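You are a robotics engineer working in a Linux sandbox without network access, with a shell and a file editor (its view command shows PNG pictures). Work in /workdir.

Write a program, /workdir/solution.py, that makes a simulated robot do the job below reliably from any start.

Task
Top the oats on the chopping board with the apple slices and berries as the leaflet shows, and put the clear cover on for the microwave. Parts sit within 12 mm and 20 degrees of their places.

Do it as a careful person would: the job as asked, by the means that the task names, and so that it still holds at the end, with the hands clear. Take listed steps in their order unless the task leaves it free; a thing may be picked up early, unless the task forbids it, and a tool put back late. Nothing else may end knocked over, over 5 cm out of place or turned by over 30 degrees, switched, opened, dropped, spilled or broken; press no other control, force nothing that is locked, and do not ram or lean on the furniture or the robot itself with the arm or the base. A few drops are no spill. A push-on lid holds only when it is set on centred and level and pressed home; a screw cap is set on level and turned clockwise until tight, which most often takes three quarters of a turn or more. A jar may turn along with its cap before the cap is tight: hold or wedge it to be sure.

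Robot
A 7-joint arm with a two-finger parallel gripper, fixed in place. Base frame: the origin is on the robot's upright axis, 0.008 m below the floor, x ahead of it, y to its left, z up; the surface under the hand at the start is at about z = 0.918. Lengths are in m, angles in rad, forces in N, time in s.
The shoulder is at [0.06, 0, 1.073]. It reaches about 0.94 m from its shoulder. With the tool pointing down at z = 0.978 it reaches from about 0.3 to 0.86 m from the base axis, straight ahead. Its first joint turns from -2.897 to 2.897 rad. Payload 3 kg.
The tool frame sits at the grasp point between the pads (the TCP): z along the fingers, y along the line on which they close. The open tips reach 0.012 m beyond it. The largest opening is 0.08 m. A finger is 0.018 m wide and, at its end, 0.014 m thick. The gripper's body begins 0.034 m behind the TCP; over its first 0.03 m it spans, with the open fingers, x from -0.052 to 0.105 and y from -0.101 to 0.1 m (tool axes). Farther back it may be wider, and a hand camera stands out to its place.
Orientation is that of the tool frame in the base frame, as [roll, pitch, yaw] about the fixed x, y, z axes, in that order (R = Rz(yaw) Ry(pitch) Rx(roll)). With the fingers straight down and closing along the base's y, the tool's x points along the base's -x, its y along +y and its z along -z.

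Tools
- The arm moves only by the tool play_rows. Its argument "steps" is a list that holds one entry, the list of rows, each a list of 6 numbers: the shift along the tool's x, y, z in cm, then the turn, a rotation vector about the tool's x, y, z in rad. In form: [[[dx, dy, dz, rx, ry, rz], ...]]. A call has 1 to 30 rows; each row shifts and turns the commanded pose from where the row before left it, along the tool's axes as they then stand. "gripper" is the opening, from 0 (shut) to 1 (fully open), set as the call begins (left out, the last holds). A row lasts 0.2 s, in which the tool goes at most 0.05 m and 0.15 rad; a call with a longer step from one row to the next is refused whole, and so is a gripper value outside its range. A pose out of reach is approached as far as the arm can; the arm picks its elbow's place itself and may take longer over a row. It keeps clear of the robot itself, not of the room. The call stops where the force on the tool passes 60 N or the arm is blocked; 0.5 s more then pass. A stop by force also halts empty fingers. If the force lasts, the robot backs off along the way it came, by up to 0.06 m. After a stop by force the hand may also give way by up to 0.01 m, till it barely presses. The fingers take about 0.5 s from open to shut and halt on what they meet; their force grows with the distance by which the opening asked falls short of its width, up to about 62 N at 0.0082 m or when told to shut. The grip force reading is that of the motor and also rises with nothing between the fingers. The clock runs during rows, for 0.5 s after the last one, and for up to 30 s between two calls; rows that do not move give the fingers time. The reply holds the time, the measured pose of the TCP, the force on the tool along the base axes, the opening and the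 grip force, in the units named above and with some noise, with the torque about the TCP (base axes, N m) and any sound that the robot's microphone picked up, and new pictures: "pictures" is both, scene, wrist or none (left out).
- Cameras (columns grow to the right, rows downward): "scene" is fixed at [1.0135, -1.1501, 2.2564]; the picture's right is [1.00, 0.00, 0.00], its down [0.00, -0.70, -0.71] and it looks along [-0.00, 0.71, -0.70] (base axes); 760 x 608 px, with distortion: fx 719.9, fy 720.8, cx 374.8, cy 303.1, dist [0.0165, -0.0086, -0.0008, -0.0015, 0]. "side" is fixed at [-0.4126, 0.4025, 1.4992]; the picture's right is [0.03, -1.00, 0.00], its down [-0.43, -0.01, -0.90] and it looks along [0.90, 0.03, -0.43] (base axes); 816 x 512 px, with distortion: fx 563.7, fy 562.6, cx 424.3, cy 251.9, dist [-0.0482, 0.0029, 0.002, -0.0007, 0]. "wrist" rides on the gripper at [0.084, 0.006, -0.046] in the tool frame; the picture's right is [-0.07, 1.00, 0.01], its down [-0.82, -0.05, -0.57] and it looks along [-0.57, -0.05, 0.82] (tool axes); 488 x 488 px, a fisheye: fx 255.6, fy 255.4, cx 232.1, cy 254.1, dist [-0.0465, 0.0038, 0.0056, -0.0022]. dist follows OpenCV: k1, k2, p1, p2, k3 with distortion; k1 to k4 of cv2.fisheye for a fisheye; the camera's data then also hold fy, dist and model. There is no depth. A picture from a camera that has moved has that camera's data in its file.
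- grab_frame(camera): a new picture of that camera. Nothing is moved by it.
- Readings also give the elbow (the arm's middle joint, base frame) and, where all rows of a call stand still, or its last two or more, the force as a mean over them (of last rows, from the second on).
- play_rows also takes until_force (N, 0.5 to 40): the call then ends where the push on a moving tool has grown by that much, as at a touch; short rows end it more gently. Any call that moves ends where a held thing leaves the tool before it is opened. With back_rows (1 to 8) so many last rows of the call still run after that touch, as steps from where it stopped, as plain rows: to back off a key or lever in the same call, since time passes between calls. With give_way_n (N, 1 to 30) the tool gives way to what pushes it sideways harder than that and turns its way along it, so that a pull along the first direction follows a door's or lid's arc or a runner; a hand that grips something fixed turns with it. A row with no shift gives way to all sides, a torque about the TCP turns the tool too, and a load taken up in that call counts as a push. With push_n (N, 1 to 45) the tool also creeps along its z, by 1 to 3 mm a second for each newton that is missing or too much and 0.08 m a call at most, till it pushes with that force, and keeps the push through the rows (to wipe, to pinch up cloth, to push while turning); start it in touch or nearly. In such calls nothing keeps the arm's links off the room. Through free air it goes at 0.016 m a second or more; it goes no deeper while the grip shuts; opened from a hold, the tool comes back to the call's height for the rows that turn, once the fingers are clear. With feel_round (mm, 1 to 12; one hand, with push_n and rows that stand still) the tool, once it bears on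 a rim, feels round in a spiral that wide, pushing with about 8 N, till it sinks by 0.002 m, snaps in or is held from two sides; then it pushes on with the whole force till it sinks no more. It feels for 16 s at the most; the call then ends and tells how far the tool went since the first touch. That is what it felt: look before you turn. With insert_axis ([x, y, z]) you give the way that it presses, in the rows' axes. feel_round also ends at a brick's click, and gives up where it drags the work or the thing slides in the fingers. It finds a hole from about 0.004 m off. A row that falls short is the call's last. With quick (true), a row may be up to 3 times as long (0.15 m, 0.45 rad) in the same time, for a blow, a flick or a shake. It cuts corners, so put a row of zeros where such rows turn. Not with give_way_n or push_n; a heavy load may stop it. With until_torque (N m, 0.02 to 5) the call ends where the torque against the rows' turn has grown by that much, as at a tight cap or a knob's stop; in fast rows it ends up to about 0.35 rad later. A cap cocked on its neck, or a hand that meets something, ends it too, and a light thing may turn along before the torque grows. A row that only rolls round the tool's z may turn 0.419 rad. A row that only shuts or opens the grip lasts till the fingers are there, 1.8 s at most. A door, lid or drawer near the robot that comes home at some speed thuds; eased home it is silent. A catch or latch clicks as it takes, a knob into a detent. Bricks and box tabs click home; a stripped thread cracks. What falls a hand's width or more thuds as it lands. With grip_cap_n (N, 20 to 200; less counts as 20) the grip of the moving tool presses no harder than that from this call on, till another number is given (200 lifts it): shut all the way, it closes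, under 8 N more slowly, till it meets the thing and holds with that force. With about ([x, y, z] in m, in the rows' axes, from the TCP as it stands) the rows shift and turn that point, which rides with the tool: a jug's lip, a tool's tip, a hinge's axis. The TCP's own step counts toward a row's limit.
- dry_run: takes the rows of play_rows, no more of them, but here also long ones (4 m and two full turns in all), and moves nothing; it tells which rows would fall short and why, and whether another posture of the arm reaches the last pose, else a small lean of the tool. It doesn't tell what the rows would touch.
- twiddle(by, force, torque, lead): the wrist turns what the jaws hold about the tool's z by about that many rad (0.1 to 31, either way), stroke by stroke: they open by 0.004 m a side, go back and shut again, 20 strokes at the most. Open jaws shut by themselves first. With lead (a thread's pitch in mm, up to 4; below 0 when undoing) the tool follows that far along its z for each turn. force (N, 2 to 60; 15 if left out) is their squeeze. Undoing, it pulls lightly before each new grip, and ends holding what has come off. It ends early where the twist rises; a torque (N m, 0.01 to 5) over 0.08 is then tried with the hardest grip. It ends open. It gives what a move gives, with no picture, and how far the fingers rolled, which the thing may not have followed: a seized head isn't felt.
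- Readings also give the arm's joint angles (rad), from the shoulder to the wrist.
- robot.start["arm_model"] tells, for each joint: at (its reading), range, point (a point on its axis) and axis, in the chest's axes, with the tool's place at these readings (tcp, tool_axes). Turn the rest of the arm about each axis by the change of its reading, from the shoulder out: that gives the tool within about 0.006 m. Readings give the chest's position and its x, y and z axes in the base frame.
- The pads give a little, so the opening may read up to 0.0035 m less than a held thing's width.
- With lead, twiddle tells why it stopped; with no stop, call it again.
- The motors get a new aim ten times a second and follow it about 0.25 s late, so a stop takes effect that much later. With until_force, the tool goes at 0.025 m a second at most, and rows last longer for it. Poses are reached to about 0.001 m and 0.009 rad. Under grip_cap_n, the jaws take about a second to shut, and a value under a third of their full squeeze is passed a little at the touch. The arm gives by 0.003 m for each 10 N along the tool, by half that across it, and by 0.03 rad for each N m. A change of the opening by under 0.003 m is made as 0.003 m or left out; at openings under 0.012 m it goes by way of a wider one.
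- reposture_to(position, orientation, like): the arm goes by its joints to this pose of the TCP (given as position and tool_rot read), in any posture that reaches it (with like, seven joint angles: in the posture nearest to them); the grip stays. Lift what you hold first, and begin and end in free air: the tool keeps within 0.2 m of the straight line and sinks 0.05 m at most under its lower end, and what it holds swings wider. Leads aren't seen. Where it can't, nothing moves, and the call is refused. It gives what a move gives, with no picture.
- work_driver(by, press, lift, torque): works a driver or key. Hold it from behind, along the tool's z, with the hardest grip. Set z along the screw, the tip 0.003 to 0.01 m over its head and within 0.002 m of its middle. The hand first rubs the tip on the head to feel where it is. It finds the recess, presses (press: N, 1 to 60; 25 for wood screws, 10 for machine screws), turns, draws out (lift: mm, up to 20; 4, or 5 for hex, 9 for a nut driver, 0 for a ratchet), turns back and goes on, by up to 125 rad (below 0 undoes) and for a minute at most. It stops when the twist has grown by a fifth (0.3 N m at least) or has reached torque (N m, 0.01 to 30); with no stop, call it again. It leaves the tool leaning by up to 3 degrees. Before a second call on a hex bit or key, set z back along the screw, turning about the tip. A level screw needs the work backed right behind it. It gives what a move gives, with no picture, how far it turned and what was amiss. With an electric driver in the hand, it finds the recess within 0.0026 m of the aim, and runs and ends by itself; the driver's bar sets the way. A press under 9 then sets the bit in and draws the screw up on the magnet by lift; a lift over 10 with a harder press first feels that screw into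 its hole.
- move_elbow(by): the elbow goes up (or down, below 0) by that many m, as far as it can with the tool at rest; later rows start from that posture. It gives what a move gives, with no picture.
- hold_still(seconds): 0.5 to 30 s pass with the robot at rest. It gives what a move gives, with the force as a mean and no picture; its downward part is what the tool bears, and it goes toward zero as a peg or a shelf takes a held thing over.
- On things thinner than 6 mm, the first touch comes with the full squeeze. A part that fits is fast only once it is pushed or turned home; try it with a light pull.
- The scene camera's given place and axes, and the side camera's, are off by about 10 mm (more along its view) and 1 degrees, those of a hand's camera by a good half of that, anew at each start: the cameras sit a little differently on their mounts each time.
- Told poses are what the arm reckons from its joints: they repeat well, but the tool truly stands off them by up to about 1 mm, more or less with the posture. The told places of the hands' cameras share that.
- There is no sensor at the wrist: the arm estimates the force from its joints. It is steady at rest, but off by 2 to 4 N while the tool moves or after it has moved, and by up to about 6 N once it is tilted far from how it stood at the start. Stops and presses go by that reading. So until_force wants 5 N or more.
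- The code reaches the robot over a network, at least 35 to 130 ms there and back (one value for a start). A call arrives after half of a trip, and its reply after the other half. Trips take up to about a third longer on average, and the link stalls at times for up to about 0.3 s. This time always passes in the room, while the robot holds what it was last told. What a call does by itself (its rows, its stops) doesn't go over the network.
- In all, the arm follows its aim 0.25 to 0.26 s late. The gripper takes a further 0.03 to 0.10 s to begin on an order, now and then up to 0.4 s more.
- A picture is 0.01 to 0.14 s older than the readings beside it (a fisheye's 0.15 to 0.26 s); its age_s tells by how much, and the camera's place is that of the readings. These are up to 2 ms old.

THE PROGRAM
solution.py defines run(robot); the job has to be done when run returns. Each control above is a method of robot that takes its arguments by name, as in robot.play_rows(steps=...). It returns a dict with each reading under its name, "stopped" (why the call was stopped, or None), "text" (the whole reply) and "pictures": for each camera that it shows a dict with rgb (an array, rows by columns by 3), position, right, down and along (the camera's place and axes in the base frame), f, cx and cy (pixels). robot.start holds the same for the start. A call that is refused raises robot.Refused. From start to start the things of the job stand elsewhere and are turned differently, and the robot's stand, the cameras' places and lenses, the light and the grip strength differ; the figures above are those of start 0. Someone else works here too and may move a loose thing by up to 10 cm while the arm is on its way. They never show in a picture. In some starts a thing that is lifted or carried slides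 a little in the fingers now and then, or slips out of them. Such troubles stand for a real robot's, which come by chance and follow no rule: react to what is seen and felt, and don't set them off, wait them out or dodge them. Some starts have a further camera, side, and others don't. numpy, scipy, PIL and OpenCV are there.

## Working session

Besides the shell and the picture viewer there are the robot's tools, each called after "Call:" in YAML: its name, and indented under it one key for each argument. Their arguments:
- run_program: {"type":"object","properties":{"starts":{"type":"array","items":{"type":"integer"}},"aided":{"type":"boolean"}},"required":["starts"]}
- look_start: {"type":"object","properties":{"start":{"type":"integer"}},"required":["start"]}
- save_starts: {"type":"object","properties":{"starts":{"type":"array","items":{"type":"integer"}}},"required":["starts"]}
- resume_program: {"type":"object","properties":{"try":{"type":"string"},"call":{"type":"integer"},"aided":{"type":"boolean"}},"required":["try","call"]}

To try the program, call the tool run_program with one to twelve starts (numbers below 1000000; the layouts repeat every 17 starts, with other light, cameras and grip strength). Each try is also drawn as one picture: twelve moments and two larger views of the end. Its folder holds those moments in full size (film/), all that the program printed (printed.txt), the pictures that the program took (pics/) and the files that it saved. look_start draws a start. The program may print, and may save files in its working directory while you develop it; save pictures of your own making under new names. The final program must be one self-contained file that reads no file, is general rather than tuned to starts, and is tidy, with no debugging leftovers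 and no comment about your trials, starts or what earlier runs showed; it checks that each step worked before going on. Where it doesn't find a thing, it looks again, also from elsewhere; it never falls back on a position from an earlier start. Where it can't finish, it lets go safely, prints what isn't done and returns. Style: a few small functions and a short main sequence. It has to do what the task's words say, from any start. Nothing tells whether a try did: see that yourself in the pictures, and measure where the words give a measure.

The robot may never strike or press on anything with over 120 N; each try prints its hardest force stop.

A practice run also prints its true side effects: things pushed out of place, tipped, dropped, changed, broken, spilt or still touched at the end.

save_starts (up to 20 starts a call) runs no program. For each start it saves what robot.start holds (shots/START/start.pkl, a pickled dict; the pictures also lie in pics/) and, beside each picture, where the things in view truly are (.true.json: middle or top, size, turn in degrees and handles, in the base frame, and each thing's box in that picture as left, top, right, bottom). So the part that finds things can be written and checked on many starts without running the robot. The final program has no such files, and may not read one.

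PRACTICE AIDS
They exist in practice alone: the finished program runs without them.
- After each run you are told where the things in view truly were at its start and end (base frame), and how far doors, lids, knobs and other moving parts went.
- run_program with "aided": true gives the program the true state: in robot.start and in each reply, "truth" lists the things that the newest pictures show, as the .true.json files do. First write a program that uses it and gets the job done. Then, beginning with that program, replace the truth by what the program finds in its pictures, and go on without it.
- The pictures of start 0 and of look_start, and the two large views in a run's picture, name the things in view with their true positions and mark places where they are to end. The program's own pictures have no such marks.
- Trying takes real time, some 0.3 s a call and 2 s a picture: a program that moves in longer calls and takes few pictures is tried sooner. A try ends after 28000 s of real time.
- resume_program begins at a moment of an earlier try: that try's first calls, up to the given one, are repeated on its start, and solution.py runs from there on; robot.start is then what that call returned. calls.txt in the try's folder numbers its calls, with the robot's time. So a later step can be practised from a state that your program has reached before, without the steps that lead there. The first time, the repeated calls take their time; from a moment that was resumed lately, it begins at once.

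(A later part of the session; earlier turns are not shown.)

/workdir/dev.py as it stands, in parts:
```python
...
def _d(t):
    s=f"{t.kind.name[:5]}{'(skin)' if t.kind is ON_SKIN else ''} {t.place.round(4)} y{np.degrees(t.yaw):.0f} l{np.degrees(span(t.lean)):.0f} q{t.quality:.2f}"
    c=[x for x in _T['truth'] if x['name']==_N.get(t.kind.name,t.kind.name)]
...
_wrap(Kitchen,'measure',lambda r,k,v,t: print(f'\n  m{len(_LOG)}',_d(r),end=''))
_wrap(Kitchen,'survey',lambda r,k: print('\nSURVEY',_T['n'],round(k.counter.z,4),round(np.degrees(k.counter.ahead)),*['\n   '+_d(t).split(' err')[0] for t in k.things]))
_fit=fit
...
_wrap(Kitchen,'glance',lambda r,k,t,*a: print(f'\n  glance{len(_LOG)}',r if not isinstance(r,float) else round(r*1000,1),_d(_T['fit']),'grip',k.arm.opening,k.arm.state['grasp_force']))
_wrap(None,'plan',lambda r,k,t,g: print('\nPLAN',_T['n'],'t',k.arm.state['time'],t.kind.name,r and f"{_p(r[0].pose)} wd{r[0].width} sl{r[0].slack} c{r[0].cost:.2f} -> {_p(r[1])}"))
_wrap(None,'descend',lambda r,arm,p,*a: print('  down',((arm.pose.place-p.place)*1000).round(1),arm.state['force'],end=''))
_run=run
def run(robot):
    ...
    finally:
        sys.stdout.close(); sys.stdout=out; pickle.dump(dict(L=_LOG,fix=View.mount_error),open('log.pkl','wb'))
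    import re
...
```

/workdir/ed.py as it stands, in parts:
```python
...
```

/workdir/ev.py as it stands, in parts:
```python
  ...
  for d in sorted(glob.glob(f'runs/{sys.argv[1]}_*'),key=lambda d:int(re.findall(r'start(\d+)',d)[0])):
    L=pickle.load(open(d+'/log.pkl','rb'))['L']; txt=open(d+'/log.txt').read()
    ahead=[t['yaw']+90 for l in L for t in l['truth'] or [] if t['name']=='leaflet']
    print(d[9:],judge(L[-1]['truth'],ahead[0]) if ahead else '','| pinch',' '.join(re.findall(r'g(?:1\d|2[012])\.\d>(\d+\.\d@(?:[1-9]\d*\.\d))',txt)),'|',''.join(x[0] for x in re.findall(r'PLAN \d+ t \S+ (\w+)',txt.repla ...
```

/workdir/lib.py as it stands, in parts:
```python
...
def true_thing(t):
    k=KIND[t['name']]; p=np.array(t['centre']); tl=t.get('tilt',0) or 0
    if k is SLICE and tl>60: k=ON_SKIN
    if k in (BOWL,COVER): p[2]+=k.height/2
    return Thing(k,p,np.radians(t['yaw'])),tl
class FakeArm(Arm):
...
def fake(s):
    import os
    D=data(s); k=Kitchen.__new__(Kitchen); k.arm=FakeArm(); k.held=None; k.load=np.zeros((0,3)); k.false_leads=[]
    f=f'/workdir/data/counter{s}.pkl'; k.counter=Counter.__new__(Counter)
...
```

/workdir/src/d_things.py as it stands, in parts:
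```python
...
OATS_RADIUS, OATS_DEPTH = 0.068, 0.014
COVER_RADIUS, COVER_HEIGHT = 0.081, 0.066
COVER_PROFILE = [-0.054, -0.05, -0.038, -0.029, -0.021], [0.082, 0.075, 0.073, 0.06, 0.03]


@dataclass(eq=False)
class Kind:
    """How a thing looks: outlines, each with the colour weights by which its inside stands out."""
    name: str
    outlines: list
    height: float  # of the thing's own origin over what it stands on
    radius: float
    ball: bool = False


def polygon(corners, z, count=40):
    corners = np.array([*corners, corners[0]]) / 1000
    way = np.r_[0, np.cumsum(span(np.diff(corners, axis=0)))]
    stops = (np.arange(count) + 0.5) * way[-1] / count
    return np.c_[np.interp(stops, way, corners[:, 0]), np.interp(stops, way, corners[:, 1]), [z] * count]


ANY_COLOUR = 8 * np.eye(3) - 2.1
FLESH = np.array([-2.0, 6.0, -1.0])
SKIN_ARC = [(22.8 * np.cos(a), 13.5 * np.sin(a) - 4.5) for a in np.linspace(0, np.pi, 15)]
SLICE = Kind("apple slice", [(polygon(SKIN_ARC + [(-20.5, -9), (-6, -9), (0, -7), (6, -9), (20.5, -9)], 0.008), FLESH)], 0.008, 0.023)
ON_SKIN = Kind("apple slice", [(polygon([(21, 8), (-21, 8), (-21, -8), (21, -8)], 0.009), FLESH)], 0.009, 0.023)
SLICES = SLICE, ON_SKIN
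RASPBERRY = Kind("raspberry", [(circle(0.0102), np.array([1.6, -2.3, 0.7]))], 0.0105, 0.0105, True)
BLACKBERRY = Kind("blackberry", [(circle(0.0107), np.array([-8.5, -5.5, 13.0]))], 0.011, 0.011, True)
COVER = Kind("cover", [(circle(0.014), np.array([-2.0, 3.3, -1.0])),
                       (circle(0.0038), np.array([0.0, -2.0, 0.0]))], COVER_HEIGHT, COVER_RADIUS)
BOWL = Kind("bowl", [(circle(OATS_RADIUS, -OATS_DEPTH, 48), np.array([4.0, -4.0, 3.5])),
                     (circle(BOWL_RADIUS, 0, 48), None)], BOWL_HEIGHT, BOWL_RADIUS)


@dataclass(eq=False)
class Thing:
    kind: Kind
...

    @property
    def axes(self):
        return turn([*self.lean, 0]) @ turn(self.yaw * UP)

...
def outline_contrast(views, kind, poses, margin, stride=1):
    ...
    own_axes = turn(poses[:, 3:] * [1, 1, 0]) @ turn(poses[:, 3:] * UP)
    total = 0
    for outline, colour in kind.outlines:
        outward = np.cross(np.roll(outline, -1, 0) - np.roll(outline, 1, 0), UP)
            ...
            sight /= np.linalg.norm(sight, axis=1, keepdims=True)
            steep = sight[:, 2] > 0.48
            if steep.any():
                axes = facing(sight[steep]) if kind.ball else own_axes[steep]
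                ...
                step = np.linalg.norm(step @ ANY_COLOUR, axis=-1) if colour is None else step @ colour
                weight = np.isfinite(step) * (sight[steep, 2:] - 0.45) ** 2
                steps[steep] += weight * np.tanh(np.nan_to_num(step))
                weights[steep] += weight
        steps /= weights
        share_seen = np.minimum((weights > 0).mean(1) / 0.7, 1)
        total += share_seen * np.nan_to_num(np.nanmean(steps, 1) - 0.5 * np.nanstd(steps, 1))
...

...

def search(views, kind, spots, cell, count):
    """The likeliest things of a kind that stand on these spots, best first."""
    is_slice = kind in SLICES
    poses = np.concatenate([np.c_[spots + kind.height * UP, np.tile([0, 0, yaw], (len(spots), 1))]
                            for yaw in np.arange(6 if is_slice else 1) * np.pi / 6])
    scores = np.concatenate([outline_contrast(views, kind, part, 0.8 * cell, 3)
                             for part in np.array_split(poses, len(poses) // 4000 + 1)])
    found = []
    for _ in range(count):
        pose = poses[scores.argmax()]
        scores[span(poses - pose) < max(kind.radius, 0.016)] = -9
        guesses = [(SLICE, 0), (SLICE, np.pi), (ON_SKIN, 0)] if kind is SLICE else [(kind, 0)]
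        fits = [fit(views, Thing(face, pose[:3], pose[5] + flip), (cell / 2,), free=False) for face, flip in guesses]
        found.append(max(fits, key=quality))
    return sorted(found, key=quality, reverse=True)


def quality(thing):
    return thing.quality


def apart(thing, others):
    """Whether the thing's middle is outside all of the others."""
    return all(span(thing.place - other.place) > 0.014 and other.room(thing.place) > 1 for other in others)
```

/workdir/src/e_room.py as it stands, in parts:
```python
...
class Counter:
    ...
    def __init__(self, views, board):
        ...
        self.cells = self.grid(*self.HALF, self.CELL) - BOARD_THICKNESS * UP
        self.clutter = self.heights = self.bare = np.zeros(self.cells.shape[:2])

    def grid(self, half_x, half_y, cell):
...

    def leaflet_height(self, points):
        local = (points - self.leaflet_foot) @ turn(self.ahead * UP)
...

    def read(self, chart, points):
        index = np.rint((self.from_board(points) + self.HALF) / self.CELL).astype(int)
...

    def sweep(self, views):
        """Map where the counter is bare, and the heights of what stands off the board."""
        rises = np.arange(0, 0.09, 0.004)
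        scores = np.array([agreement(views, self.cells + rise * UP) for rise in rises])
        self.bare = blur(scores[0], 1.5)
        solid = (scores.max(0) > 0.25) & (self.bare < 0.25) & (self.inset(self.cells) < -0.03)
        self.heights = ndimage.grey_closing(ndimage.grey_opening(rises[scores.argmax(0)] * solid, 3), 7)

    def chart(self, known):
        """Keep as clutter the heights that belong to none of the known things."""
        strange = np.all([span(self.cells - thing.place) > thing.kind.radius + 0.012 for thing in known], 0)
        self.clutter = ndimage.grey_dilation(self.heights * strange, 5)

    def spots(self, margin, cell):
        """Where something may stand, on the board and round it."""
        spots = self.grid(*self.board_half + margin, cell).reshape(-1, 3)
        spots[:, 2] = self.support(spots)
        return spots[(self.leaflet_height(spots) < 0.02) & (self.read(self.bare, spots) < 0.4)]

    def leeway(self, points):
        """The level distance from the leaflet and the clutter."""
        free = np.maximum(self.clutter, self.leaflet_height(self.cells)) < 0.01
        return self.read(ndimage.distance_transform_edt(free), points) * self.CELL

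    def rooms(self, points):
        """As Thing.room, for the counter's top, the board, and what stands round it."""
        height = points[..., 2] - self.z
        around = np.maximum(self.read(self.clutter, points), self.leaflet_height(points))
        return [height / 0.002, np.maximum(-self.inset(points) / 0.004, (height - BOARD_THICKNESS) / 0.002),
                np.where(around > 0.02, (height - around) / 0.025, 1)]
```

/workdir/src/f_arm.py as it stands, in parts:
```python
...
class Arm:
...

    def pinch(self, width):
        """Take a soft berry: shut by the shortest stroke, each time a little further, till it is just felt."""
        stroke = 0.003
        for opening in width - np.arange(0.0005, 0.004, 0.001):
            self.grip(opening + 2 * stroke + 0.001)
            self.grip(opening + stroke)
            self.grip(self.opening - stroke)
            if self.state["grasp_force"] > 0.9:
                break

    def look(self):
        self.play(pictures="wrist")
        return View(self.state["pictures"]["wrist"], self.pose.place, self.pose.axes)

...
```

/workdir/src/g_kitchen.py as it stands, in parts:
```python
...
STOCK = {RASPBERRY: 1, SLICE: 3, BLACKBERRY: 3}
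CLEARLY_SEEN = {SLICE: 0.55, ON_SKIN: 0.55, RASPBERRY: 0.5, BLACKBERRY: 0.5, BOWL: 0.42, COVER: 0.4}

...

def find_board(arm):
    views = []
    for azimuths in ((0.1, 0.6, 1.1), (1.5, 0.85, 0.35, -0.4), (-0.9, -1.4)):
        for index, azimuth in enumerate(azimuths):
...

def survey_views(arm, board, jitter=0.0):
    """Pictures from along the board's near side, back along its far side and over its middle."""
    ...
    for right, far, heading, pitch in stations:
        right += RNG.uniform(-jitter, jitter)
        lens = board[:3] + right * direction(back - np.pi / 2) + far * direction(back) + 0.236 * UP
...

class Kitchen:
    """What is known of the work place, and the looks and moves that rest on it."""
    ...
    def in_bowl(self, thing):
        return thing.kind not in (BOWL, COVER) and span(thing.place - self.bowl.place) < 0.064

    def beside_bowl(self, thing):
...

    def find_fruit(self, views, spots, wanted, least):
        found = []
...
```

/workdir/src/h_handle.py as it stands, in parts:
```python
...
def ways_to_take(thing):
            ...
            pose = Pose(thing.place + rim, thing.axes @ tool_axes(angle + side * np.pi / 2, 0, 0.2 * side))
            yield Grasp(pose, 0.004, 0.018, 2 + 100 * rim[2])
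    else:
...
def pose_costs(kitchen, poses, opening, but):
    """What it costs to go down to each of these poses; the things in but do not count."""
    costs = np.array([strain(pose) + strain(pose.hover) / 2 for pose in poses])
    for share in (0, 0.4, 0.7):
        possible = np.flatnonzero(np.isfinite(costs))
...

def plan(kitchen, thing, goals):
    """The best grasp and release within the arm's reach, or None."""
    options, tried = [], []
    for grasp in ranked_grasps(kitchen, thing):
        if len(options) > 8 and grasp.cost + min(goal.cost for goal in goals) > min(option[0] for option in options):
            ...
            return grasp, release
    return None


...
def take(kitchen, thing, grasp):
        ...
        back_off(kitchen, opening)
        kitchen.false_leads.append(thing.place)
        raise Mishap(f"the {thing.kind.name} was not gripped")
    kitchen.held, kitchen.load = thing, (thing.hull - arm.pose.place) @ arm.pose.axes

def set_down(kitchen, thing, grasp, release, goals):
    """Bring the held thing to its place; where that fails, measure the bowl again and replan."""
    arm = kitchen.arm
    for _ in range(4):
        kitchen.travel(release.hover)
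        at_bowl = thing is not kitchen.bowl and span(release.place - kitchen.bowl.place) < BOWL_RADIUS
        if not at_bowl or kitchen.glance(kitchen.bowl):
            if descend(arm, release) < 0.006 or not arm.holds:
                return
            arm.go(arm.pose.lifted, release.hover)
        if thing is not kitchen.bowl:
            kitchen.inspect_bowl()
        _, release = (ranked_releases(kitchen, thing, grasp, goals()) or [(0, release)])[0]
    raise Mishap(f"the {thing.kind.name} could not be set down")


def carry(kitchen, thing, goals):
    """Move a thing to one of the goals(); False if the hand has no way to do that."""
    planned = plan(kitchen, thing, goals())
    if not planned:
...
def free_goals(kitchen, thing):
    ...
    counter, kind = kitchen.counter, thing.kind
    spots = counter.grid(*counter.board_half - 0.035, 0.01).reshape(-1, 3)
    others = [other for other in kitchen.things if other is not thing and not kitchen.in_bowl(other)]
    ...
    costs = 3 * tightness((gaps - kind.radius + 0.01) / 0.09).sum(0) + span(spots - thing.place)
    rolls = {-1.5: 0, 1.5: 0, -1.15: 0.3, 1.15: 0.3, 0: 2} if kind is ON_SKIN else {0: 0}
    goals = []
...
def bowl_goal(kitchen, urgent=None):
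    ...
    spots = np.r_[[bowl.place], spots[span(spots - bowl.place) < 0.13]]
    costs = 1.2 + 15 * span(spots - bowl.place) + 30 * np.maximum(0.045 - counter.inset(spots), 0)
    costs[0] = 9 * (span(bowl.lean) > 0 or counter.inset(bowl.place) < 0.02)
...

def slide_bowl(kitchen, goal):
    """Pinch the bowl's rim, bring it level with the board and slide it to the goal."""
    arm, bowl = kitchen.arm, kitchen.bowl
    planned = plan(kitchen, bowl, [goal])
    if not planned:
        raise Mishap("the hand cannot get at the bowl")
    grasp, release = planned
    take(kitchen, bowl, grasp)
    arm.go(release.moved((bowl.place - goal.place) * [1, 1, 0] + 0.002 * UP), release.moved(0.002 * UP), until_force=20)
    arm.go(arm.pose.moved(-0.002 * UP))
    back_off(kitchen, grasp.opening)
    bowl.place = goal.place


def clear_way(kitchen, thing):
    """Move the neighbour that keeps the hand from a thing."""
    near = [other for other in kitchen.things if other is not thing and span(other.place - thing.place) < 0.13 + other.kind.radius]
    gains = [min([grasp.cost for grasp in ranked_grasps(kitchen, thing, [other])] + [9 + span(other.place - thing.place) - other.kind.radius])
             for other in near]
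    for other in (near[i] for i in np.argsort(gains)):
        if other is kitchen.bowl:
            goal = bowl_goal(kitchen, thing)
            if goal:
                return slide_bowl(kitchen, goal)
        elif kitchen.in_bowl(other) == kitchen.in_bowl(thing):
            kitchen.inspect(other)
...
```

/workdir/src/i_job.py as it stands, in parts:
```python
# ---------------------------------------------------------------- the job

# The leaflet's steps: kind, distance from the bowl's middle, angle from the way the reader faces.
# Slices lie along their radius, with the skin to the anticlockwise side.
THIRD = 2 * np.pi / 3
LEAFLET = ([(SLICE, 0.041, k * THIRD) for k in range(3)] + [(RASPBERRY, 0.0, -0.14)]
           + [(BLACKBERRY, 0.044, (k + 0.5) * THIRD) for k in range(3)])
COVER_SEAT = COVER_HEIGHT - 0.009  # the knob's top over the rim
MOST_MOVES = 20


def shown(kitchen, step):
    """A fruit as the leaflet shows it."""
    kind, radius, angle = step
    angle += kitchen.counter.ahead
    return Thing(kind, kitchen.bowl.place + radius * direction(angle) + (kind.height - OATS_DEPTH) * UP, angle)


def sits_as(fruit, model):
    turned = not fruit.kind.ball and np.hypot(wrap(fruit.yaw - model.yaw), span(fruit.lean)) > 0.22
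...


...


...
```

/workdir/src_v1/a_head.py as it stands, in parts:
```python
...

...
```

```bash
cd /workdir
python3 - <<'EOF'
from ed import *
f='src/d_things.py'
edit(f,('''COVER_RADIUS, COVER_HEIGHT = 0.081, 0.066
''','''# The brown specks in the oats (mm), with the bowl turned as the leaflet draws it.
SPECKS = [(-4.5, -5), (-32.5, 14), (-14, -28), (13, -2), (34, 33.5), (0, -47), (41, 26), (-15, 37),
          (38.5, -24), (-42.5, 14), (-9.5, -26.5), (-28, -28.5), (15, -21), (4, 34), (-29, 5), (-9, -17),
          (-48, -39.5), (25, 41), (-11, 29), (3, -13), (50.5, 2), (19, 26), (6, -53), (17, -7)]
COVER_RADIUS, COVER_HEIGHT = 0.081, 0.066
COVER_SEAT = COVER_HEIGHT - 0.009  # the knob's top over the bowl's rim
'''))
between(f,'ANY_COLOUR =','COVER = Kind','''ANY_COLOUR = 8 * np.eye(3) - 2.1
FLESH, RED = np.array([-2.0, 6.0, -1.0]), np.array([1.6, -2.3, 0.7])
CUT_FACE = [(22.8 * np.cos(a), 13.5 * np.sin(a) - 4.5) for a in np.linspace(0, np.pi, 15)]
CUT_FACE += [(-20.5, -9), (-6, -9), (0, -7), (6, -9), (20.5, -9)]
EDGE_FACE = [(21, 8), (-21, 8), (-21, -8), (21, -8)]
SLICE = Kind("apple slice", [(polygon(CUT_FACE, 0.008), FLESH)], 0.008, 0.023)
SKIN_DOWN = Kind("apple slice", [(polygon(EDGE_FACE, 0.009), FLESH)], 0.009, 0.023)
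SKIN_UP = Kind("apple slice", [(polygon(EDGE_FACE, 0.004), RED)], 0.009, 0.023)
SLICES = SLICE, SKIN_DOWN, SKIN_UP
RASPBERRY = Kind("raspberry", [(circle(0.0102), RED)], 0.0105, 0.0105, True)
BLACKBERRY = Kind("blackberry", [(circle(0.0107), np.array([-8.5, -5.5, 13.0]))], 0.011, 0.011, True)
''')
edit(f,('''            steep = sight[:, 2] > 0.48
''','''            steep = sight[:, 2] > lowest + 0.03
'''),('(sight[steep, 2:] - 0.45) ** 2','(sight[steep, 2:] - lowest) ** 2'),
('''    total = 0
    for outline''','''    lowest = 0.45 if len(views) > 1 else 0.0  # the sine of the flattest sight that counts
    total = 0
    for outline'''),('steps /= weights\n','steps /= np.where(weights > 0, np.hypot(weights, 0.03), np.nan)\n'))
between(f,'def search(','def quality','''def search(views, kind, spots, cell, count):
    """The likeliest things of a kind that stand on these spots, best first."""
    yaws = np.arange({SLICE: 12, SKIN_UP: 6}.get(kind, 1)) * np.pi / 6
    places = spots + kind.height * UP
    poses = np.concatenate([np.c_[places, np.tile([0, 0, yaw], (len(spots), 1))] for yaw in yaws])
    scores = np.concatenate([outline_contrast(views, kind, part, cell * (1 if kind in SLICES else 0.8), 3)
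                             for part in np.array_split(poses, len(poses) // 4000 + 1)])
    guesses = [(SLICE, 0), (SLICE, np.pi), (SKIN_DOWN, 0)] if kind is SLICE else [(kind, 0)]
    found = []
    for _ in range(count):
        pose = poses[scores.argmax()]
        scores[span(poses - pose) < max(kind.radius, 0.016)] = -9
        things = [Thing(face, pose[:3], pose[5] + flip) for face, flip in guesses]
        found.append(max((fit(views, thing, (cell / 2,), free=False) for thing in things), key=quality))
    if kind is SLICE:
        found += search(views, SKIN_UP, spots, cell, 1)
    return sorted(found, key=quality, reverse=True)


def bowl_turn(views, bowl):
    """How the bowl is turned, told by the specks; where they are not clear, its yaw so far."""
    yaws = np.radians(np.arange(360))
    specks = np.c_[np.array(SPECKS) / 1000, [-OATS_DEPTH] * len(SPECKS)]
    probes = (specks[:, None] + np.r_[[0 * UP], circle(0.003, 0, 6)]).reshape(-1, 3)
    probes = bowl.place + probes @ (turn([*bowl.lean, 0]) @ turn(yaws[:, None] * UP)).swapaxes(1, 2)
    blue = np.array([view.colours(probes)[..., 2].reshape(len(yaws), len(specks), 7) for view in views])
    darkness = np.tanh((np.sort(blue[..., 1:])[..., 1] - blue[..., 0]) / 0.1)
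    scores = np.nan_to_num(np.nanmean(darkness, 0)).clip(0).mean(1)
    best = yaws[scores.argmax()]
    return best if scores.max() > 1.5 * scores[abs(wrap(yaws - best)) > 0.15].max() else bowl.yaw


''')

f='src/e_room.py'
edit(f,('''        self.clutter = self.heights = self.bare = np.zeros(self.cells.shape[:2])
''','''        self.bare, self.heights = self.sweep(views)
        self.clutter = self.heights
'''))
between(f,'    def leaflet_height','    def read','''    def off_leaflet(self, points):
        """The points' distance from the leaflet's stand."""
        x, y, z = np.moveaxis((points - self.leaflet_foot - self.z * UP) @ turn(self.ahead * UP), -1, 0)
        before = (z * self.leaflet_slope - x) / np.hypot(1, self.leaflet_slope)
        return np.max([before, x - 0.25, abs(y) - 0.25, z - 0.29], 0)

''')
between(f,'    def sweep','    def chart','''    def sweep(self, views):
        """Maps of where the counter is bare, and of the heights of what stands off the board."""
        rises = np.arange(0, 0.09, 0.004)
        scores = np.array([agreement(views, self.cells + rise * UP) for rise in rises])
        bare = blur(scores[0], 1.5)
        solid = (scores.max(0) > 0.25) & (bare < 0.25) & (self.inset(self.cells) < -0.03)
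        return bare, ndimage.grey_closing(ndimage.grey_opening(rises[scores.argmax(0)] * solid, 3), 7)

''')
between(f,'    def chart',None,'''    def chart(self, known):
        """Keep as clutter the heights that belong neither to the leaflet nor to a known thing."""
        strange = [span(self.cells - thing.place) > thing.kind.radius + 0.012 for thing in known]
        strange.append(self.off_leaflet(self.cells) > 0)
        self.clutter = ndimage.grey_dilation(self.heights * np.all(strange, 0), 5)

    def spots(self, margin, cell):
        """Where something may stand, on the board and round it."""
        spots = self.grid(*self.board_half + margin, cell).reshape(-1, 3)
        spots[:, 2] = self.support(spots)
        return spots[(self.off_leaflet(spots) > -0.01) & (self.read(self.bare, spots) < 0.4)]

    def leeway(self, points):
        """The level distance from the leaflet and the clutter."""
        free = (self.clutter < 0.01) & (self.off_leaflet(self.cells) > 0)
        return self.read(ndimage.distance_transform_edt(free), points) * self.CELL

    def rooms(self, points):
        """As Thing.room, for the counter's top, the board, the leaflet and the clutter."""
        height, clutter = points[..., 2] - self.z, self.read(self.clutter, points)
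        return [height / 0.002,
                np.maximum(-self.inset(points) / 0.004, (height - BOARD_THICKNESS) / 0.002),
                (self.off_leaflet(points) - 0.001) / (0.006 + 0.07 * abs(height)),
                np.where(clutter > 0.02, (height - clutter) / 0.025, 1)]


''')

f='src/f_arm.py'
between(f,'    def pinch','    def look','''    def pinch(self, width):
        """Take a soft berry: shut a little further at each try, till it is just felt.

        Only the jaws' shortest stroke, of 0.003 m, ends softly; a shorter one asked is made as that.
        """
        for opening in width - np.arange(0.001, 0.0045, 0.001):
            self.grip(opening + 2 * 0.003)
            for _ in range(2):
                self.grip(self.opening - 0.0024)
            if self.state["grasp_force"] > 0.8:
                break

''')

f='src/g_kitchen.py'
edit(f,('ON_SKIN: 0.55,','SKIN_DOWN: 0.55, SKIN_UP: 0.55,'),
('def survey_views(arm, board, jitter=0.0):','def survey_views(arm, board):'),('RNG.uniform(-jitter, jitter)','RNG.uniform(-0.02, 0.02)'))
between(f,'class Kitchen','    @property\n    def things','''@dataclass
class Memory:
    """What is kept from one survey to the next."""
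    undone: list
    false_leads: list = field(default_factory=list)  # places where a thing only seemed to be
    bad_poses: list = field(default_factory=list)  # of the tool, where it was stopped short

    def doubt(self, thing):
        return 0.15 * sum(span(thing.place - place) < 0.015 for place in self.false_leads)

    def misgiving(self, pose):
        return sum(span(pose.place - bad.place) < 0.015 and abs(pose.axes[:, 1] @ bad.axes[:, 1]) > 0.98
                   for bad in self.bad_poses)


class Kitchen:
    """What a survey shows of the work place, and the looks and moves that rest on it."""

    def __init__(self, arm, memory):
        self.arm, self.memory = arm, memory
        self.held, self.load = None, np.zeros((0, 3))  # the load is the held thing's hull in the tool's axes
        board, self.views = find_board(arm)
        self.views += survey_views(arm, board)
        self.counter = Counter(self.views, board)
        self.bowl = self.likeliest(search(self.views, BOWL, self.counter.spots(0.14, 0.012), 0.012, 3))[0]
        self.bowl.yaw = self.counter.ahead - np.pi / 2
        over_bowl = [self.bowl.place + disc(0.09, 0.005) - depth * UP for depth in (0.006, 0.025, 0.045)]
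        spots = np.concatenate([self.counter.spots(0.16, 0.005), *over_bowl])
        self.cover = self.likeliest(search(self.views, COVER, spots, 0.005, 4))[0]
        self.fruit = []
        self.counter.chart(self.things)

''')
between(f,'    def find_fruit',None,'''    def likeliest(self, leads):
        leads = [replace(lead, quality=lead.quality - self.memory.doubt(lead)) for lead in leads]
        return sorted(leads, key=quality, reverse=True)

    def find_fruit(self, views, spots, wanted, allowance=0.0):
        """Up to the wanted number of each kind of fruit on these spots."""
        found = []
        for kind, count in wanted.items():
            for lead in self.likeliest(search(views, kind, spots, 0.005, count + 4)) if count else []:
                if count and lead.quality > CLEARLY_SEEN[lead.kind] - allowance and apart(lead, found):
                    found.append(lead)
                    count -= 1
        return found

    def take_stock(self):
        """Find the fruit in the bowl, then the rest of it."""
        self.inspect_bowl()
        spots = self.counter.spots(0.2, 0.005)
        spots = spots[(span(spots - self.bowl.place) > 0.06) & (span(spots - self.cover.place) > COVER_RADIUS)]
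        names = [fruit.kind.name for fruit in self.fruit]
        missing = {kind: count - names.count(kind.name) for kind, count in STOCK.items()}
        self.fruit += self.find_fruit(self.past_bowl(self.views), spots, missing, 0.15)
        self.counter.chart(self.things)

    def inspect(self, thing):
        """Measure a thing from close by; returns the pictures."""
        views = self.look_round(thing)
        kind = SLICE if thing.kind in SLICES else thing.kind
        cell = 0.008 if kind is BOWL else 0.004
        clear = self.past_bowl(views) if self.beside_bowl(thing) else views
        spots = thing.place - kind.height * UP + disc(5 * cell, cell)
        seen = self.measure(clear, search(clear, kind, spots, cell, 1 + kind.ball)[0])
        if seen.quality < CLEARLY_SEEN[seen.kind]:
            self.memory.false_leads.append(thing.place)
            raise Mishap(f"the {kind.name} is not where it was seen")
        vars(thing).update(vars(seen), yaw=seen.yaw if kind is SLICE else thing.yaw)
        return views

    def inspect_bowl(self):
        """Measure the bowl and the fruit in it."""
        self.fruit = [fruit for fruit in self.fruit if not self.in_bowl(fruit)]
        views = self.inspect(self.bowl)
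        self.bowl.yaw = bowl_turn(views, self.bowl)
        spots = self.bowl.place + (disc(0.06, 0.004) - OATS_DEPTH * UP) @ self.bowl.axes.T
        self.fruit += [self.measure(views, lead) for lead in self.find_fruit(views, spots, STOCK)]

    def glance(self, thing):
        """Whether one picture from here shows the thing still in its place."""
        views = [self.arm.look()]
        if self.beside_bowl(thing):
            views = self.past_bowl(views)
        seen = fit(views, thing, (0.002, 0.0015), free=False)
        return seen.quality > 0.2 and span(seen.place - thing.place) < (0.008 if thing.kind is BOWL else 0.005)


''')
edit(f,('''        return thing.kind not in (BOWL, COVER) and span(thing.place - self.bowl.place) < 0.064
''','''        offset = thing.place - self.bowl.place
        return thing.kind not in (BOWL, COVER) and span(offset) < BOWL_RADIUS and offset[2] > -0.03
'''))
edit('src/a_head.py',('def maximise','''def disc(radius, cell):
    points = level_grid(0 * UP, 0, radius, radius, cell).reshape(-1, 3)
    return points[span(points) < radius]


def maximise'''))
EOF
cat t8.py; cat t7.py
```

```text
from lib import *
from multiprocessing import Pool
cv2.setNumThreads(1)
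def one(s):
    k,D=fake(s); k.counter.chart(k.things); out=[]; t0=time.time()
    for t in k.things:
        i=min(range(14,len(D['L']),3),key=lambda i:span(D['L'][i]['tag'][1]-t.place)); V=vs(D,range(i,i+3))
        vars(t).update(vars(k.measure(V if t.kind in (BOWL,COVER) else k.past_bowl(V),t)))
        if t.quality<.62: out.append(f'[q {t.kind.name} {t.quality:.2f}]')
    def d(r): return 'NONE' if not r else f"{r[0].cost:.1f}"+(f"({pp(r[0].pose)[8:]} wd{r[0].width*1000:.0f})" if r[0].cost>.6 else '')
    g=bowl_goal(k)
    if g:
        r=plan(k,k.bowl,[g]); out.append(f'BOWL {d(r)} by {span(g.place-k.bowl.place):.3f}'); k.bowl=Thing(BOWL,g.place)
    for st in LEAFLET:
        t=[f for f in k.fruit if f.kind.name==st[0].name and not k.in_bowl(f)][0]; m=shown(k,st)
        r=plan(k,t,topping_goals(m)) if t.kind is st[0] else None
        if not r: r=plan(k,t,free_goals(k,t)); out.append(f'{t.kind.name[0]}-aside {d(r)}'+(why(k,t) if not r else ''))
        else:
            e=r[1].place-m.place-(r[0].pose.place-t.place); out.append(f'{t.kind.name[0]} {d(r)}'+(f'<{span(e)*1000:.0f},{e[2]*1000:.0f}>' if np.linalg.norm(e)>.002 else ''))
        vars(t).update(vars(m))
    return f'{s}: '+' | '.join(out)+' t%d'%(time.time()-t0)
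with Pool(2) as p:
    for r in p.imap(one,ALL): print(r)
from lib import *
from multiprocessing import Pool
cv2.setNumThreads(1)
def one(s):
    D=data(s); View.mount_error=np.zeros(6); V=vs(D,range(14)); t=time.time()
    C=Counter(V,spot_board(V[:3])[0]); out=[]
    def rep(c,n):
        T=[true_thing(t)[0] for t in D['get'](n)]
        d=[min(span(x.place-t.place) for t in T) for x in c]
        out.append(' '.join(('*' if e<.012 else '')+'%d'%(x.quality*100) for i,(x,e) in enumerate(zip(c,d)) if i<len(T)+2 or e<.012)+(' MISS' if sum(e<.012 for e in d)<len(T) else ''))
    b=C.candidates(V,BOWL,count=3); rep(b,'oat bowl'); k=C.candidates(V,COVER,count=3); rep(k,'microwave cover')
    C.chart(V,[b[0],k[0]]); W=[v.without(b[0].place+np.r_[circle(BOWL_RADIUS),circle(.06,-.04),circle(.04,-.067)]) for v in V]
    for n in ('apple slice','raspberry','blackberry'): rep(C.candidates(W,KIND[n],[b[0],k[0]]),n)
    out.append('bare %.2f'%max(C.read(C.bare,np.array(t['centre'])) for t in D['S'] if t['name'] in KIND))
    return f'{s}: '+' | '.join(out)+' t%d'%(time.time()-t)
with Pool(2) as p:
    for r in p.imap(one,ALL): print(r)
```

```bash
cd /workdir && python3 - <<'EOF'
from ed import *
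f='src/g_kitchen.py'
between(f,'    def inspect(self','    def inspect_bowl','''    def inspect(self, thing):
        """Measure a thing from close by; returns the pictures."""
        views = self.look_round(thing)
        kind = SLICE if thing.kind in SLICES else thing.kind
        radius, cell = {BOWL: (0.12, 0.008), COVER: (0.12, 0.004)}.get(kind, (0.025, 0.004))
        spots = thing.place - kind.height * UP + disc(radius, cell)
        clear = self.past_bowl(views) if self.beside_bowl(thing) else views
        leads = search(clear, kind, spots, cell, 1 + kind.ball)
        seen = self.measure(clear, min(leads, key=lambda lead: 5 * span(lead.place - thing.place) - lead.quality))
        if seen.quality < CLEARLY_SEEN[seen.kind]:
            self.memory.false_leads.append(thing.place)
            raise Mishap(f"the {kind.name} is not where it was seen")
        far_off = span(seen.place - thing.place) > 0.03
        vars(thing).update(vars(seen), yaw=seen.yaw if kind is SLICE else thing.yaw)
        return self.inspect(thing) if far_off else views

''')
edit(f,('''def find_board(arm):
    views = []
''','''def withdraw(arm):
    arm.go(arm.pose.at_height(max(NOMINAL_COUNTER + 0.28, arm.pose.place[2])))


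def find_board(arm):
    withdraw(arm)
    views = []
'''))
f='src/h_handle.py'
edit(f,('''    costs = np.array([strain(pose) + strain(pose.hover) / 2 for pose in poses])
''','''    costs = np.array([strain(pose) + strain(pose.hover) / 2 + kitchen.memory.misgiving(pose) for pose in poses])
'''),('0.004, 0.018, 2 + 100 * rim[2])','0.004, 0.018, 0)'),
('''def plan(kitchen, thing, goals):
    """The best grasp and release within the arm's reach, or None."""
    options, tried = [], []
    for grasp in ranked_grasps(kitchen, thing):''','''def plan(kitchen, thing, grasps, goals):
    """The best of the ranked grasps, with its release, that is within the arm's reach; or None."""
    options, tried = [], []
    for grasp in grasps:'''),
('plan(kitchen, thing, goals())','plan(kitchen, thing, ranked_grasps(kitchen, thing), goals())'),
('counter.board_half - 0.035, 0.01','counter.board_half - max(0.035, 0.8 * kind.radius), 0.01'),
('if kind is ON_SKIN else','if kind in (SKIN_DOWN, SKIN_UP) else'),
('''        kitchen.false_leads.append(thing.place)
''','''        kitchen.memory.bad_poses.append(grasp.pose)
'''),
('costs = 1.2 + 15 * span','costs = 1.2 + 1.5 * any(map(kitchen.in_bowl, kitchen.fruit)) + 15 * span'),
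)
between(f,'def set_down','def carry','''def set_down(kitchen, thing, grasp, release, goals):
    """Bring the held thing to its place; where that fails, measure the bowl again and replan."""
    arm, bowl = kitchen.arm, kitchen.bowl
    for _ in range(4):
        kitchen.travel(release.hover)
        elsewhere = span(release.place - bowl.place) > BOWL_RADIUS
        if elsewhere or kitchen.glance(bowl):
            if descend(arm, release) > 0.008 and arm.holds:
                kitchen.memory.bad_poses.append(release)
            elif elsewhere or thing.kind is COVER or kitchen.glance(bowl):
                return
            arm.go(arm.pose.lifted, release.hover)
        kitchen.inspect_bowl()
        _, release = (ranked_releases(kitchen, thing, grasp, goals()) or [(0, grasp.pose)])[0]
    raise Mishap(f"the {thing.kind.name} could not be set down")


''')
between(f,'def slide_bowl','def clear_way','''def slide_bowl(kitchen, goal):
    """Slide the bowl by its rim; to get it over the board's edge, its leading side is raised."""
    arm, bowl = kitchen.arm, kitchen.bowl
    way = (goal.place - bowl.place) * [1, 1, 0]
    grasps, rise = ranked_grasps(kitchen, bowl), 0.002
    if kitchen.counter.inset(bowl.place) < 0:
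        rise = 0.016
        grasps = [grasp for grasp in grasps if (grasp.pose.place - bowl.place) @ way > 0.06 * span(way)]
    planned = plan(kitchen, bowl, grasps, [goal])
    if not planned:
        return False
    grasp, release = planned
    take(kitchen, bowl, grasp)
    arm.go(release.moved(rise * UP - way), release.moved(rise * UP), until_force=20)
    arm.go(arm.pose.at_height(release.place[2]), until_force=20)
    back_off(kitchen, grasp.opening)
    kitchen.inspect_bowl()
    return True


''')
edit(f,('''            if goal:
                return slide_bowl(kitchen, goal)
''','''            if goal and slide_bowl(kitchen, goal):
                return
'''),('''                return None
    raise''','''                return
    raise'''))
open('src/i_job.py','w').write('''# ---------------------------------------------------------------- the job

# The leaflet's steps: kind, distance from the bowl's middle, and angle in its drawing from above.
# Slices lie along their radius, with the skin to the anticlockwise side.
LEAFLET = [(SLICE, 0.039, 90), (SLICE, 0.039, 210), (SLICE, 0.039, 330), (RASPBERRY, 0.0, 82),
           (BLACKBERRY, 0.044, 150), (BLACKBERRY, 0.044, 270), (BLACKBERRY, 0.044, 30)]
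MOST_SURVEYS, MOST_MOVES = 12, 20


def pattern(bowl):
    """The fruit as the leaflet shows it, in the order of its steps."""
    models = []
    for kind, radius, degrees in LEAFLET:
        angle = np.radians(degrees)
        offset = bowl.axes @ (radius * direction(angle) + (kind.height - OATS_DEPTH) * UP)
        models.append(Thing(kind, bowl.place + offset, bowl.yaw + angle, bowl.lean))
    return models


def sits_as(fruit, model):
    turned = not fruit.kind.ball and Rotation.from_matrix(fruit.axes.T @ model.axes).magnitude() > 0.24
    return fruit.kind is model.kind and np.linalg.norm(fruit.place - model.place) < 0.008 and not turned


def topping_goals(model):
    """A fruit's place, or as second best a little off it; slices leave the fingers room in the middle."""
    if model.kind is SLICE:
        return [Goal(model.place + model.axes @ [0.002, 0, drop], model.axes, 150 * drop) for drop in (0.001, 0.004)]
    shifts = [0.001 * UP, *circle(0.0035, 0.001, 6) @ model.axes.T, 0.012 * UP, 0.015 * UP]
    return [Goal(model.place + shift, turn((model.yaw + yaw) * UP), 100 * span(shift) + 150 * shift[2])
            for yaw, shift in itertools.product(ALL_ROUND, shifts)]


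def next_fruit(kitchen, kind):
    """Of the fruit of this kind that is not in place, the one to take next."""
    def reluctance(fruit):
        awkward = min([grasp.cost for grasp in ranked_grasps(kitchen, fruit)] + [3])
        return awkward - fruit.quality - 5 * kitchen.in_bowl(fruit)

    spare = [fruit for fruit in kitchen.fruit if fruit.kind.name == kind.name
             and not any(sits_as(fruit, model) for model in pattern(kitchen.bowl))]
    if not spare:
        raise Mishap(f"no {kind.name} was found")
    return min(spare, key=reluctance)


def serve(kitchen, step):
    """Make one move toward having this step's fruit in its place."""
    def goals():
        return topping_goals(pattern(kitchen.bowl)[step])

    kind = LEAFLET[step][0]
    fruit = next_fruit(kitchen, kind)
    if not kitchen.in_bowl(fruit):
        kitchen.inspect(fruit)
    if not (fruit.kind is kind and carry(kitchen, fruit, goals) or set_aside(kitchen, fruit)):
        clear_way(kitchen, fruit)
    kitchen.inspect_bowl()


def uncover(kitchen):
    """Take off a cover that has come to lie on the bowl."""
    if span(kitchen.cover.place - kitchen.bowl.place) < 0.1:
        kitchen.inspect(kitchen.cover)
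        set_aside(kitchen, kitchen.cover)


def settle_bowl(kitchen):
    for _ in range(2):
        goal = bowl_goal(kitchen)
        if not (goal and slide_bowl(kitchen, goal)):
            break


def top_oats(kitchen):
    for _ in range(MOST_MOVES):
        steps = [step for step, model in enumerate(pattern(kitchen.bowl))
                 if not any(sits_as(fruit, model) for fruit in kitchen.fruit)]
        kitchen.memory.undone = [LEAFLET[step][0] for step in steps] + [COVER]
        if not steps:
            return
        serve(kitchen, steps[0])
    raise Mishap("the fruit does not stay in place")


def put_cover_on(kitchen):
    def goals():
        return [Goal(bowl.place + bowl.axes[:, 2] * COVER_SEAT, bowl.axes @ turn(yaw * UP)) for yaw in ALL_ROUND[::2]]

    bowl, cover = kitchen.bowl, kitchen.cover
    kitchen.inspect(cover)
    if not carry(kitchen, cover, goals):
        clear_way(kitchen, cover)
    kitchen.inspect(cover)
    miss = cover.place - goals()[0].place
    if span(miss) > 0.005 or abs(miss[2]) > 0.003:
        raise Mishap("the cover does not sit on the bowl")
    kitchen.memory.undone = []


def run(robot):
    arm, memory = Arm(robot), Memory(undone=[kind for kind, _, _ in LEAFLET] + [COVER])
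    for _ in range(MOST_SURVEYS):
        try:
            kitchen = Kitchen(arm, memory)
            uncover(kitchen)
            kitchen.take_stock()
            settle_bowl(kitchen)
            top_oats(kitchen)
            put_cover_on(kitchen)
            break
        except (Mishap, robot.Refused) as mishap:
            print(f"Looking again: {mishap}.")
    withdraw(arm)
    undone = ", ".join(kind.name for kind in memory.undone)
    print(f"Not in place: {undone}." if undone else "The oats are topped and covered.")
''')
edit('dev.py',("{'(skin)' if t.kind is ON_SKIN else ''}","{'(skin)' if t.kind is SKIN_DOWN else '(skinup)' if t.kind is SKIN_UP else ''}"),
("_wrap(Kitchen,'survey'","_wrap(Kitchen,'take_stock'"),("lambda r,k,t,g: print('\\nPLAN'","lambda r,k,t,gs,g: print('\\nPLAN'"),
("pickle.dump(dict(L=_LOG,fix=View.mount_error)","pickle.dump(dict(L=_LOG,fix=View.mount_error,end=[robot.grab_frame(camera=c).get('truth') for c in ('wrist','scene')])"))
edit('lib.py',('k=ON_SKIN','k=SKIN_DOWN if tl<150 else SLICE'),("return Thing(k,p,np.radians(t['yaw'])),tl","return Thing(k,p,np.radians(t['yaw']+180*(tl>150))),tl"),('k.false_leads=[]','k.memory=Memory([])'),('C.sweep(V); ',''))
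edit('t11.py',('C.sweep(V); ','C.bare,C.heights=C.sweep(V); '))
edit('t8.py',('vars(k.measure(V if t.kind in (BOWL,COVER) else k.past_bowl(V),t)))','vars(k.measure(V if t.kind in (BOWL,COVER) else k.past_bowl(V),t)))'),('plan(k,k.bowl,[g])','plan(k,k.bowl,ranked_grasps(k,k.bowl),[g])'),('Thing(BOWL,g.place)','Thing(BOWL,g.place,k.bowl.yaw)'),('for st in LEAFLET:','for i,st in enumerate(LEAFLET):'),('shown(k,st)','pattern(k.bowl)[i]'),('plan(k,t,','plan(k,t,ranked_grasps(k,t),'))
between('ev.py',"    L=pickle","'| pinch'","""    D=pickle.load(open(d+'/log.pkl','rb')); txt=open(d+'/log.txt').read(); T=[t for e in D['end'] for t in e or []]
    for l in D['L'][::-1]:
        have={t['name'] for t in T}; T+=[t for t in l['truth'] or [] if t['name'] not in have]
    print(d[9:],judge(T,[t for t in T if t['name']=='oat bowl'][0]['yaw']+90) if T else '',""")
EOF
sh mk.sh; export OMP_NUM_THREADS=1 OPENBLAS_NUM_THREADS=1; python3 t8.py | sed 's/ [0-9]\.[0-5] |/|/g' | cut -c1-420
```

```text
1269 solution.py
0: BOWL 0.0 by 0.043 | a-aside| a 0.2<2,1> | a 0.7(h-96 p-26 w47 wd18)<2,1> | r 0.3<4,1> | b| b| b 0.0 t21
1: a 0.0<2,1> | a 0.2<2,1> | a 0.3<2,1> | r 0.3<4,1> | b| b| b 0.0 t19
2: a 0.2<2,1> | a-aside| a-aside| r 0.3<4,1> | b| b| b 0.0 t21
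3: BOWL 0.0 by 0.075 | a 0.1<2,1> | a 0.1<2,1> | a 1.1(h162 p-26 w-56 wd18)<2,1> | r 0.3<4,1> | b 0.6 | b| b 0.0 t21
4: a-aside| a-aside| a 0.1<2,1> | r 0.3<4,1> | b| b| b 0.0 t24
5: BOWL 0.0 by 0.045 | a 0.0<2,1> | a-aside| a-aside| r 0.3<4,1> | b 0.7(h-131 p-17 w24 wd22) | b| b 0.0 t22
6: BOWL 0.0 by 0.056 | a 0.8(h-103 p-17 w52 wd18)<2,1> | a-aside| a-aside| r 0.3<5,1> | b| b| b 0.0 t17
7: BOWL 0.0 by 0.047 | a 0.1<2,1> | a-aside| a 0.5<2,1> | r 0.3<5,1> | b| b| b 0.0 t22
8: BOWL 0.0 by 0.032 | a| a 0.0<2,1> | a-aside| r 0.3<4,1> | b| b| b 0.2 t23
9: BOWL 0.0 by 0.078 | a-aside 0.6 | a-aside| a 0.0<2,1> | r 0.3<4,1> | b| b| b 0.0 t20
10: BOWL 0.0 by 0.049 | a 0.0<2,1> | a 0.0<2,1> | a 0.3<2,1> | r 0.3<4,1> | b| b| b 0.2 t19
11: BOWL 0.0 by 0.037 | a-aside 1.1(h65 p17 w202 wd44) | a-aside| a 0.1<2,1> | r 0.3<4,1> | b| b| b 0.2 t21
12: a-aside| a 0.1<2,1> | a 0.2<2,1> | r 0.4<5,1> | b| b| b 0.0 t16
13: BOWL 0.0 by 0.083 | a 0.3<2,1> | a-aside| a 0.0<2,1> | r 0.4<6,1> | b| b| b 0.0 t19
14: [q blackberry 0.60] | BOWL 0.0 by 0.057 | a-aside| a-aside| a 0.1<2,1> | r 1.7(h-131 p9 w-11 wd21)<0,12> | b 1.0(h49 p34 w181 wd22)<5,1> | b| b 1.0(h45 p26 w169 wd22) t10
15: BOWL 0.0 by 0.017 | a 0.3<7,-0> | a 0.0<2,1> | a 0.0<2,1> | r-aside NONE
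      raspberry r0.797 inset-0.028 bowl0.190 leaf0.003 ('h-119 p-17 w19', 0.021, (2.0, 2.9, 0.0, 1.0, 0.2, 1.2))
 | b| b| b 0.0 t13
16: BOWL 0.0 by 0.107 | a 0.2<2,1> | a-aside 1.1(h-143 p-0 w-7 wd41) | a-aside| r 0.3<4,1> | b| b| b 0.1 t30
24: BOWL 0.0 by 0.047 | a 0.1<2,1> | a 0.4<2,1> | a 0.5<2,1> | r 0.3<5,1> | b| b| b 0.0 t21
31: BOWL 0.0 by 0.021 | a-aside 1.2(h26 p34 w144 wd46) | a-aside| a 0.6(h33 p34 w182 wd18)<2,1> | r-aside NONE
      raspberry r0.739 inset-0.013 bowl0.216 leaf0.030 ('h-131 p9 w-11', 0.021, (2.5, 0.4, 0.1, 1.0, 4.9, 0.5))
 | b-aside NONE
      blackberry r0.755 inset-0.038 bowl0.173 leaf0.004 ('h49 p34 w181', 0.022, (1.8, 5.3, -0.1, 1.0, -0.1, 2.6))
 | b| b 0.6(h-120 p-0 w4 wd22) t19
33: BOWL 0.0 by 0.090 | a 0.1<2,1> | a-aside 1.1(h-143 p-0 w-7 wd41) | a-aside 0.9(h-46 p43 w108 wd46) | r 0.3<4,1> | b| b| b 0.1 t23
```

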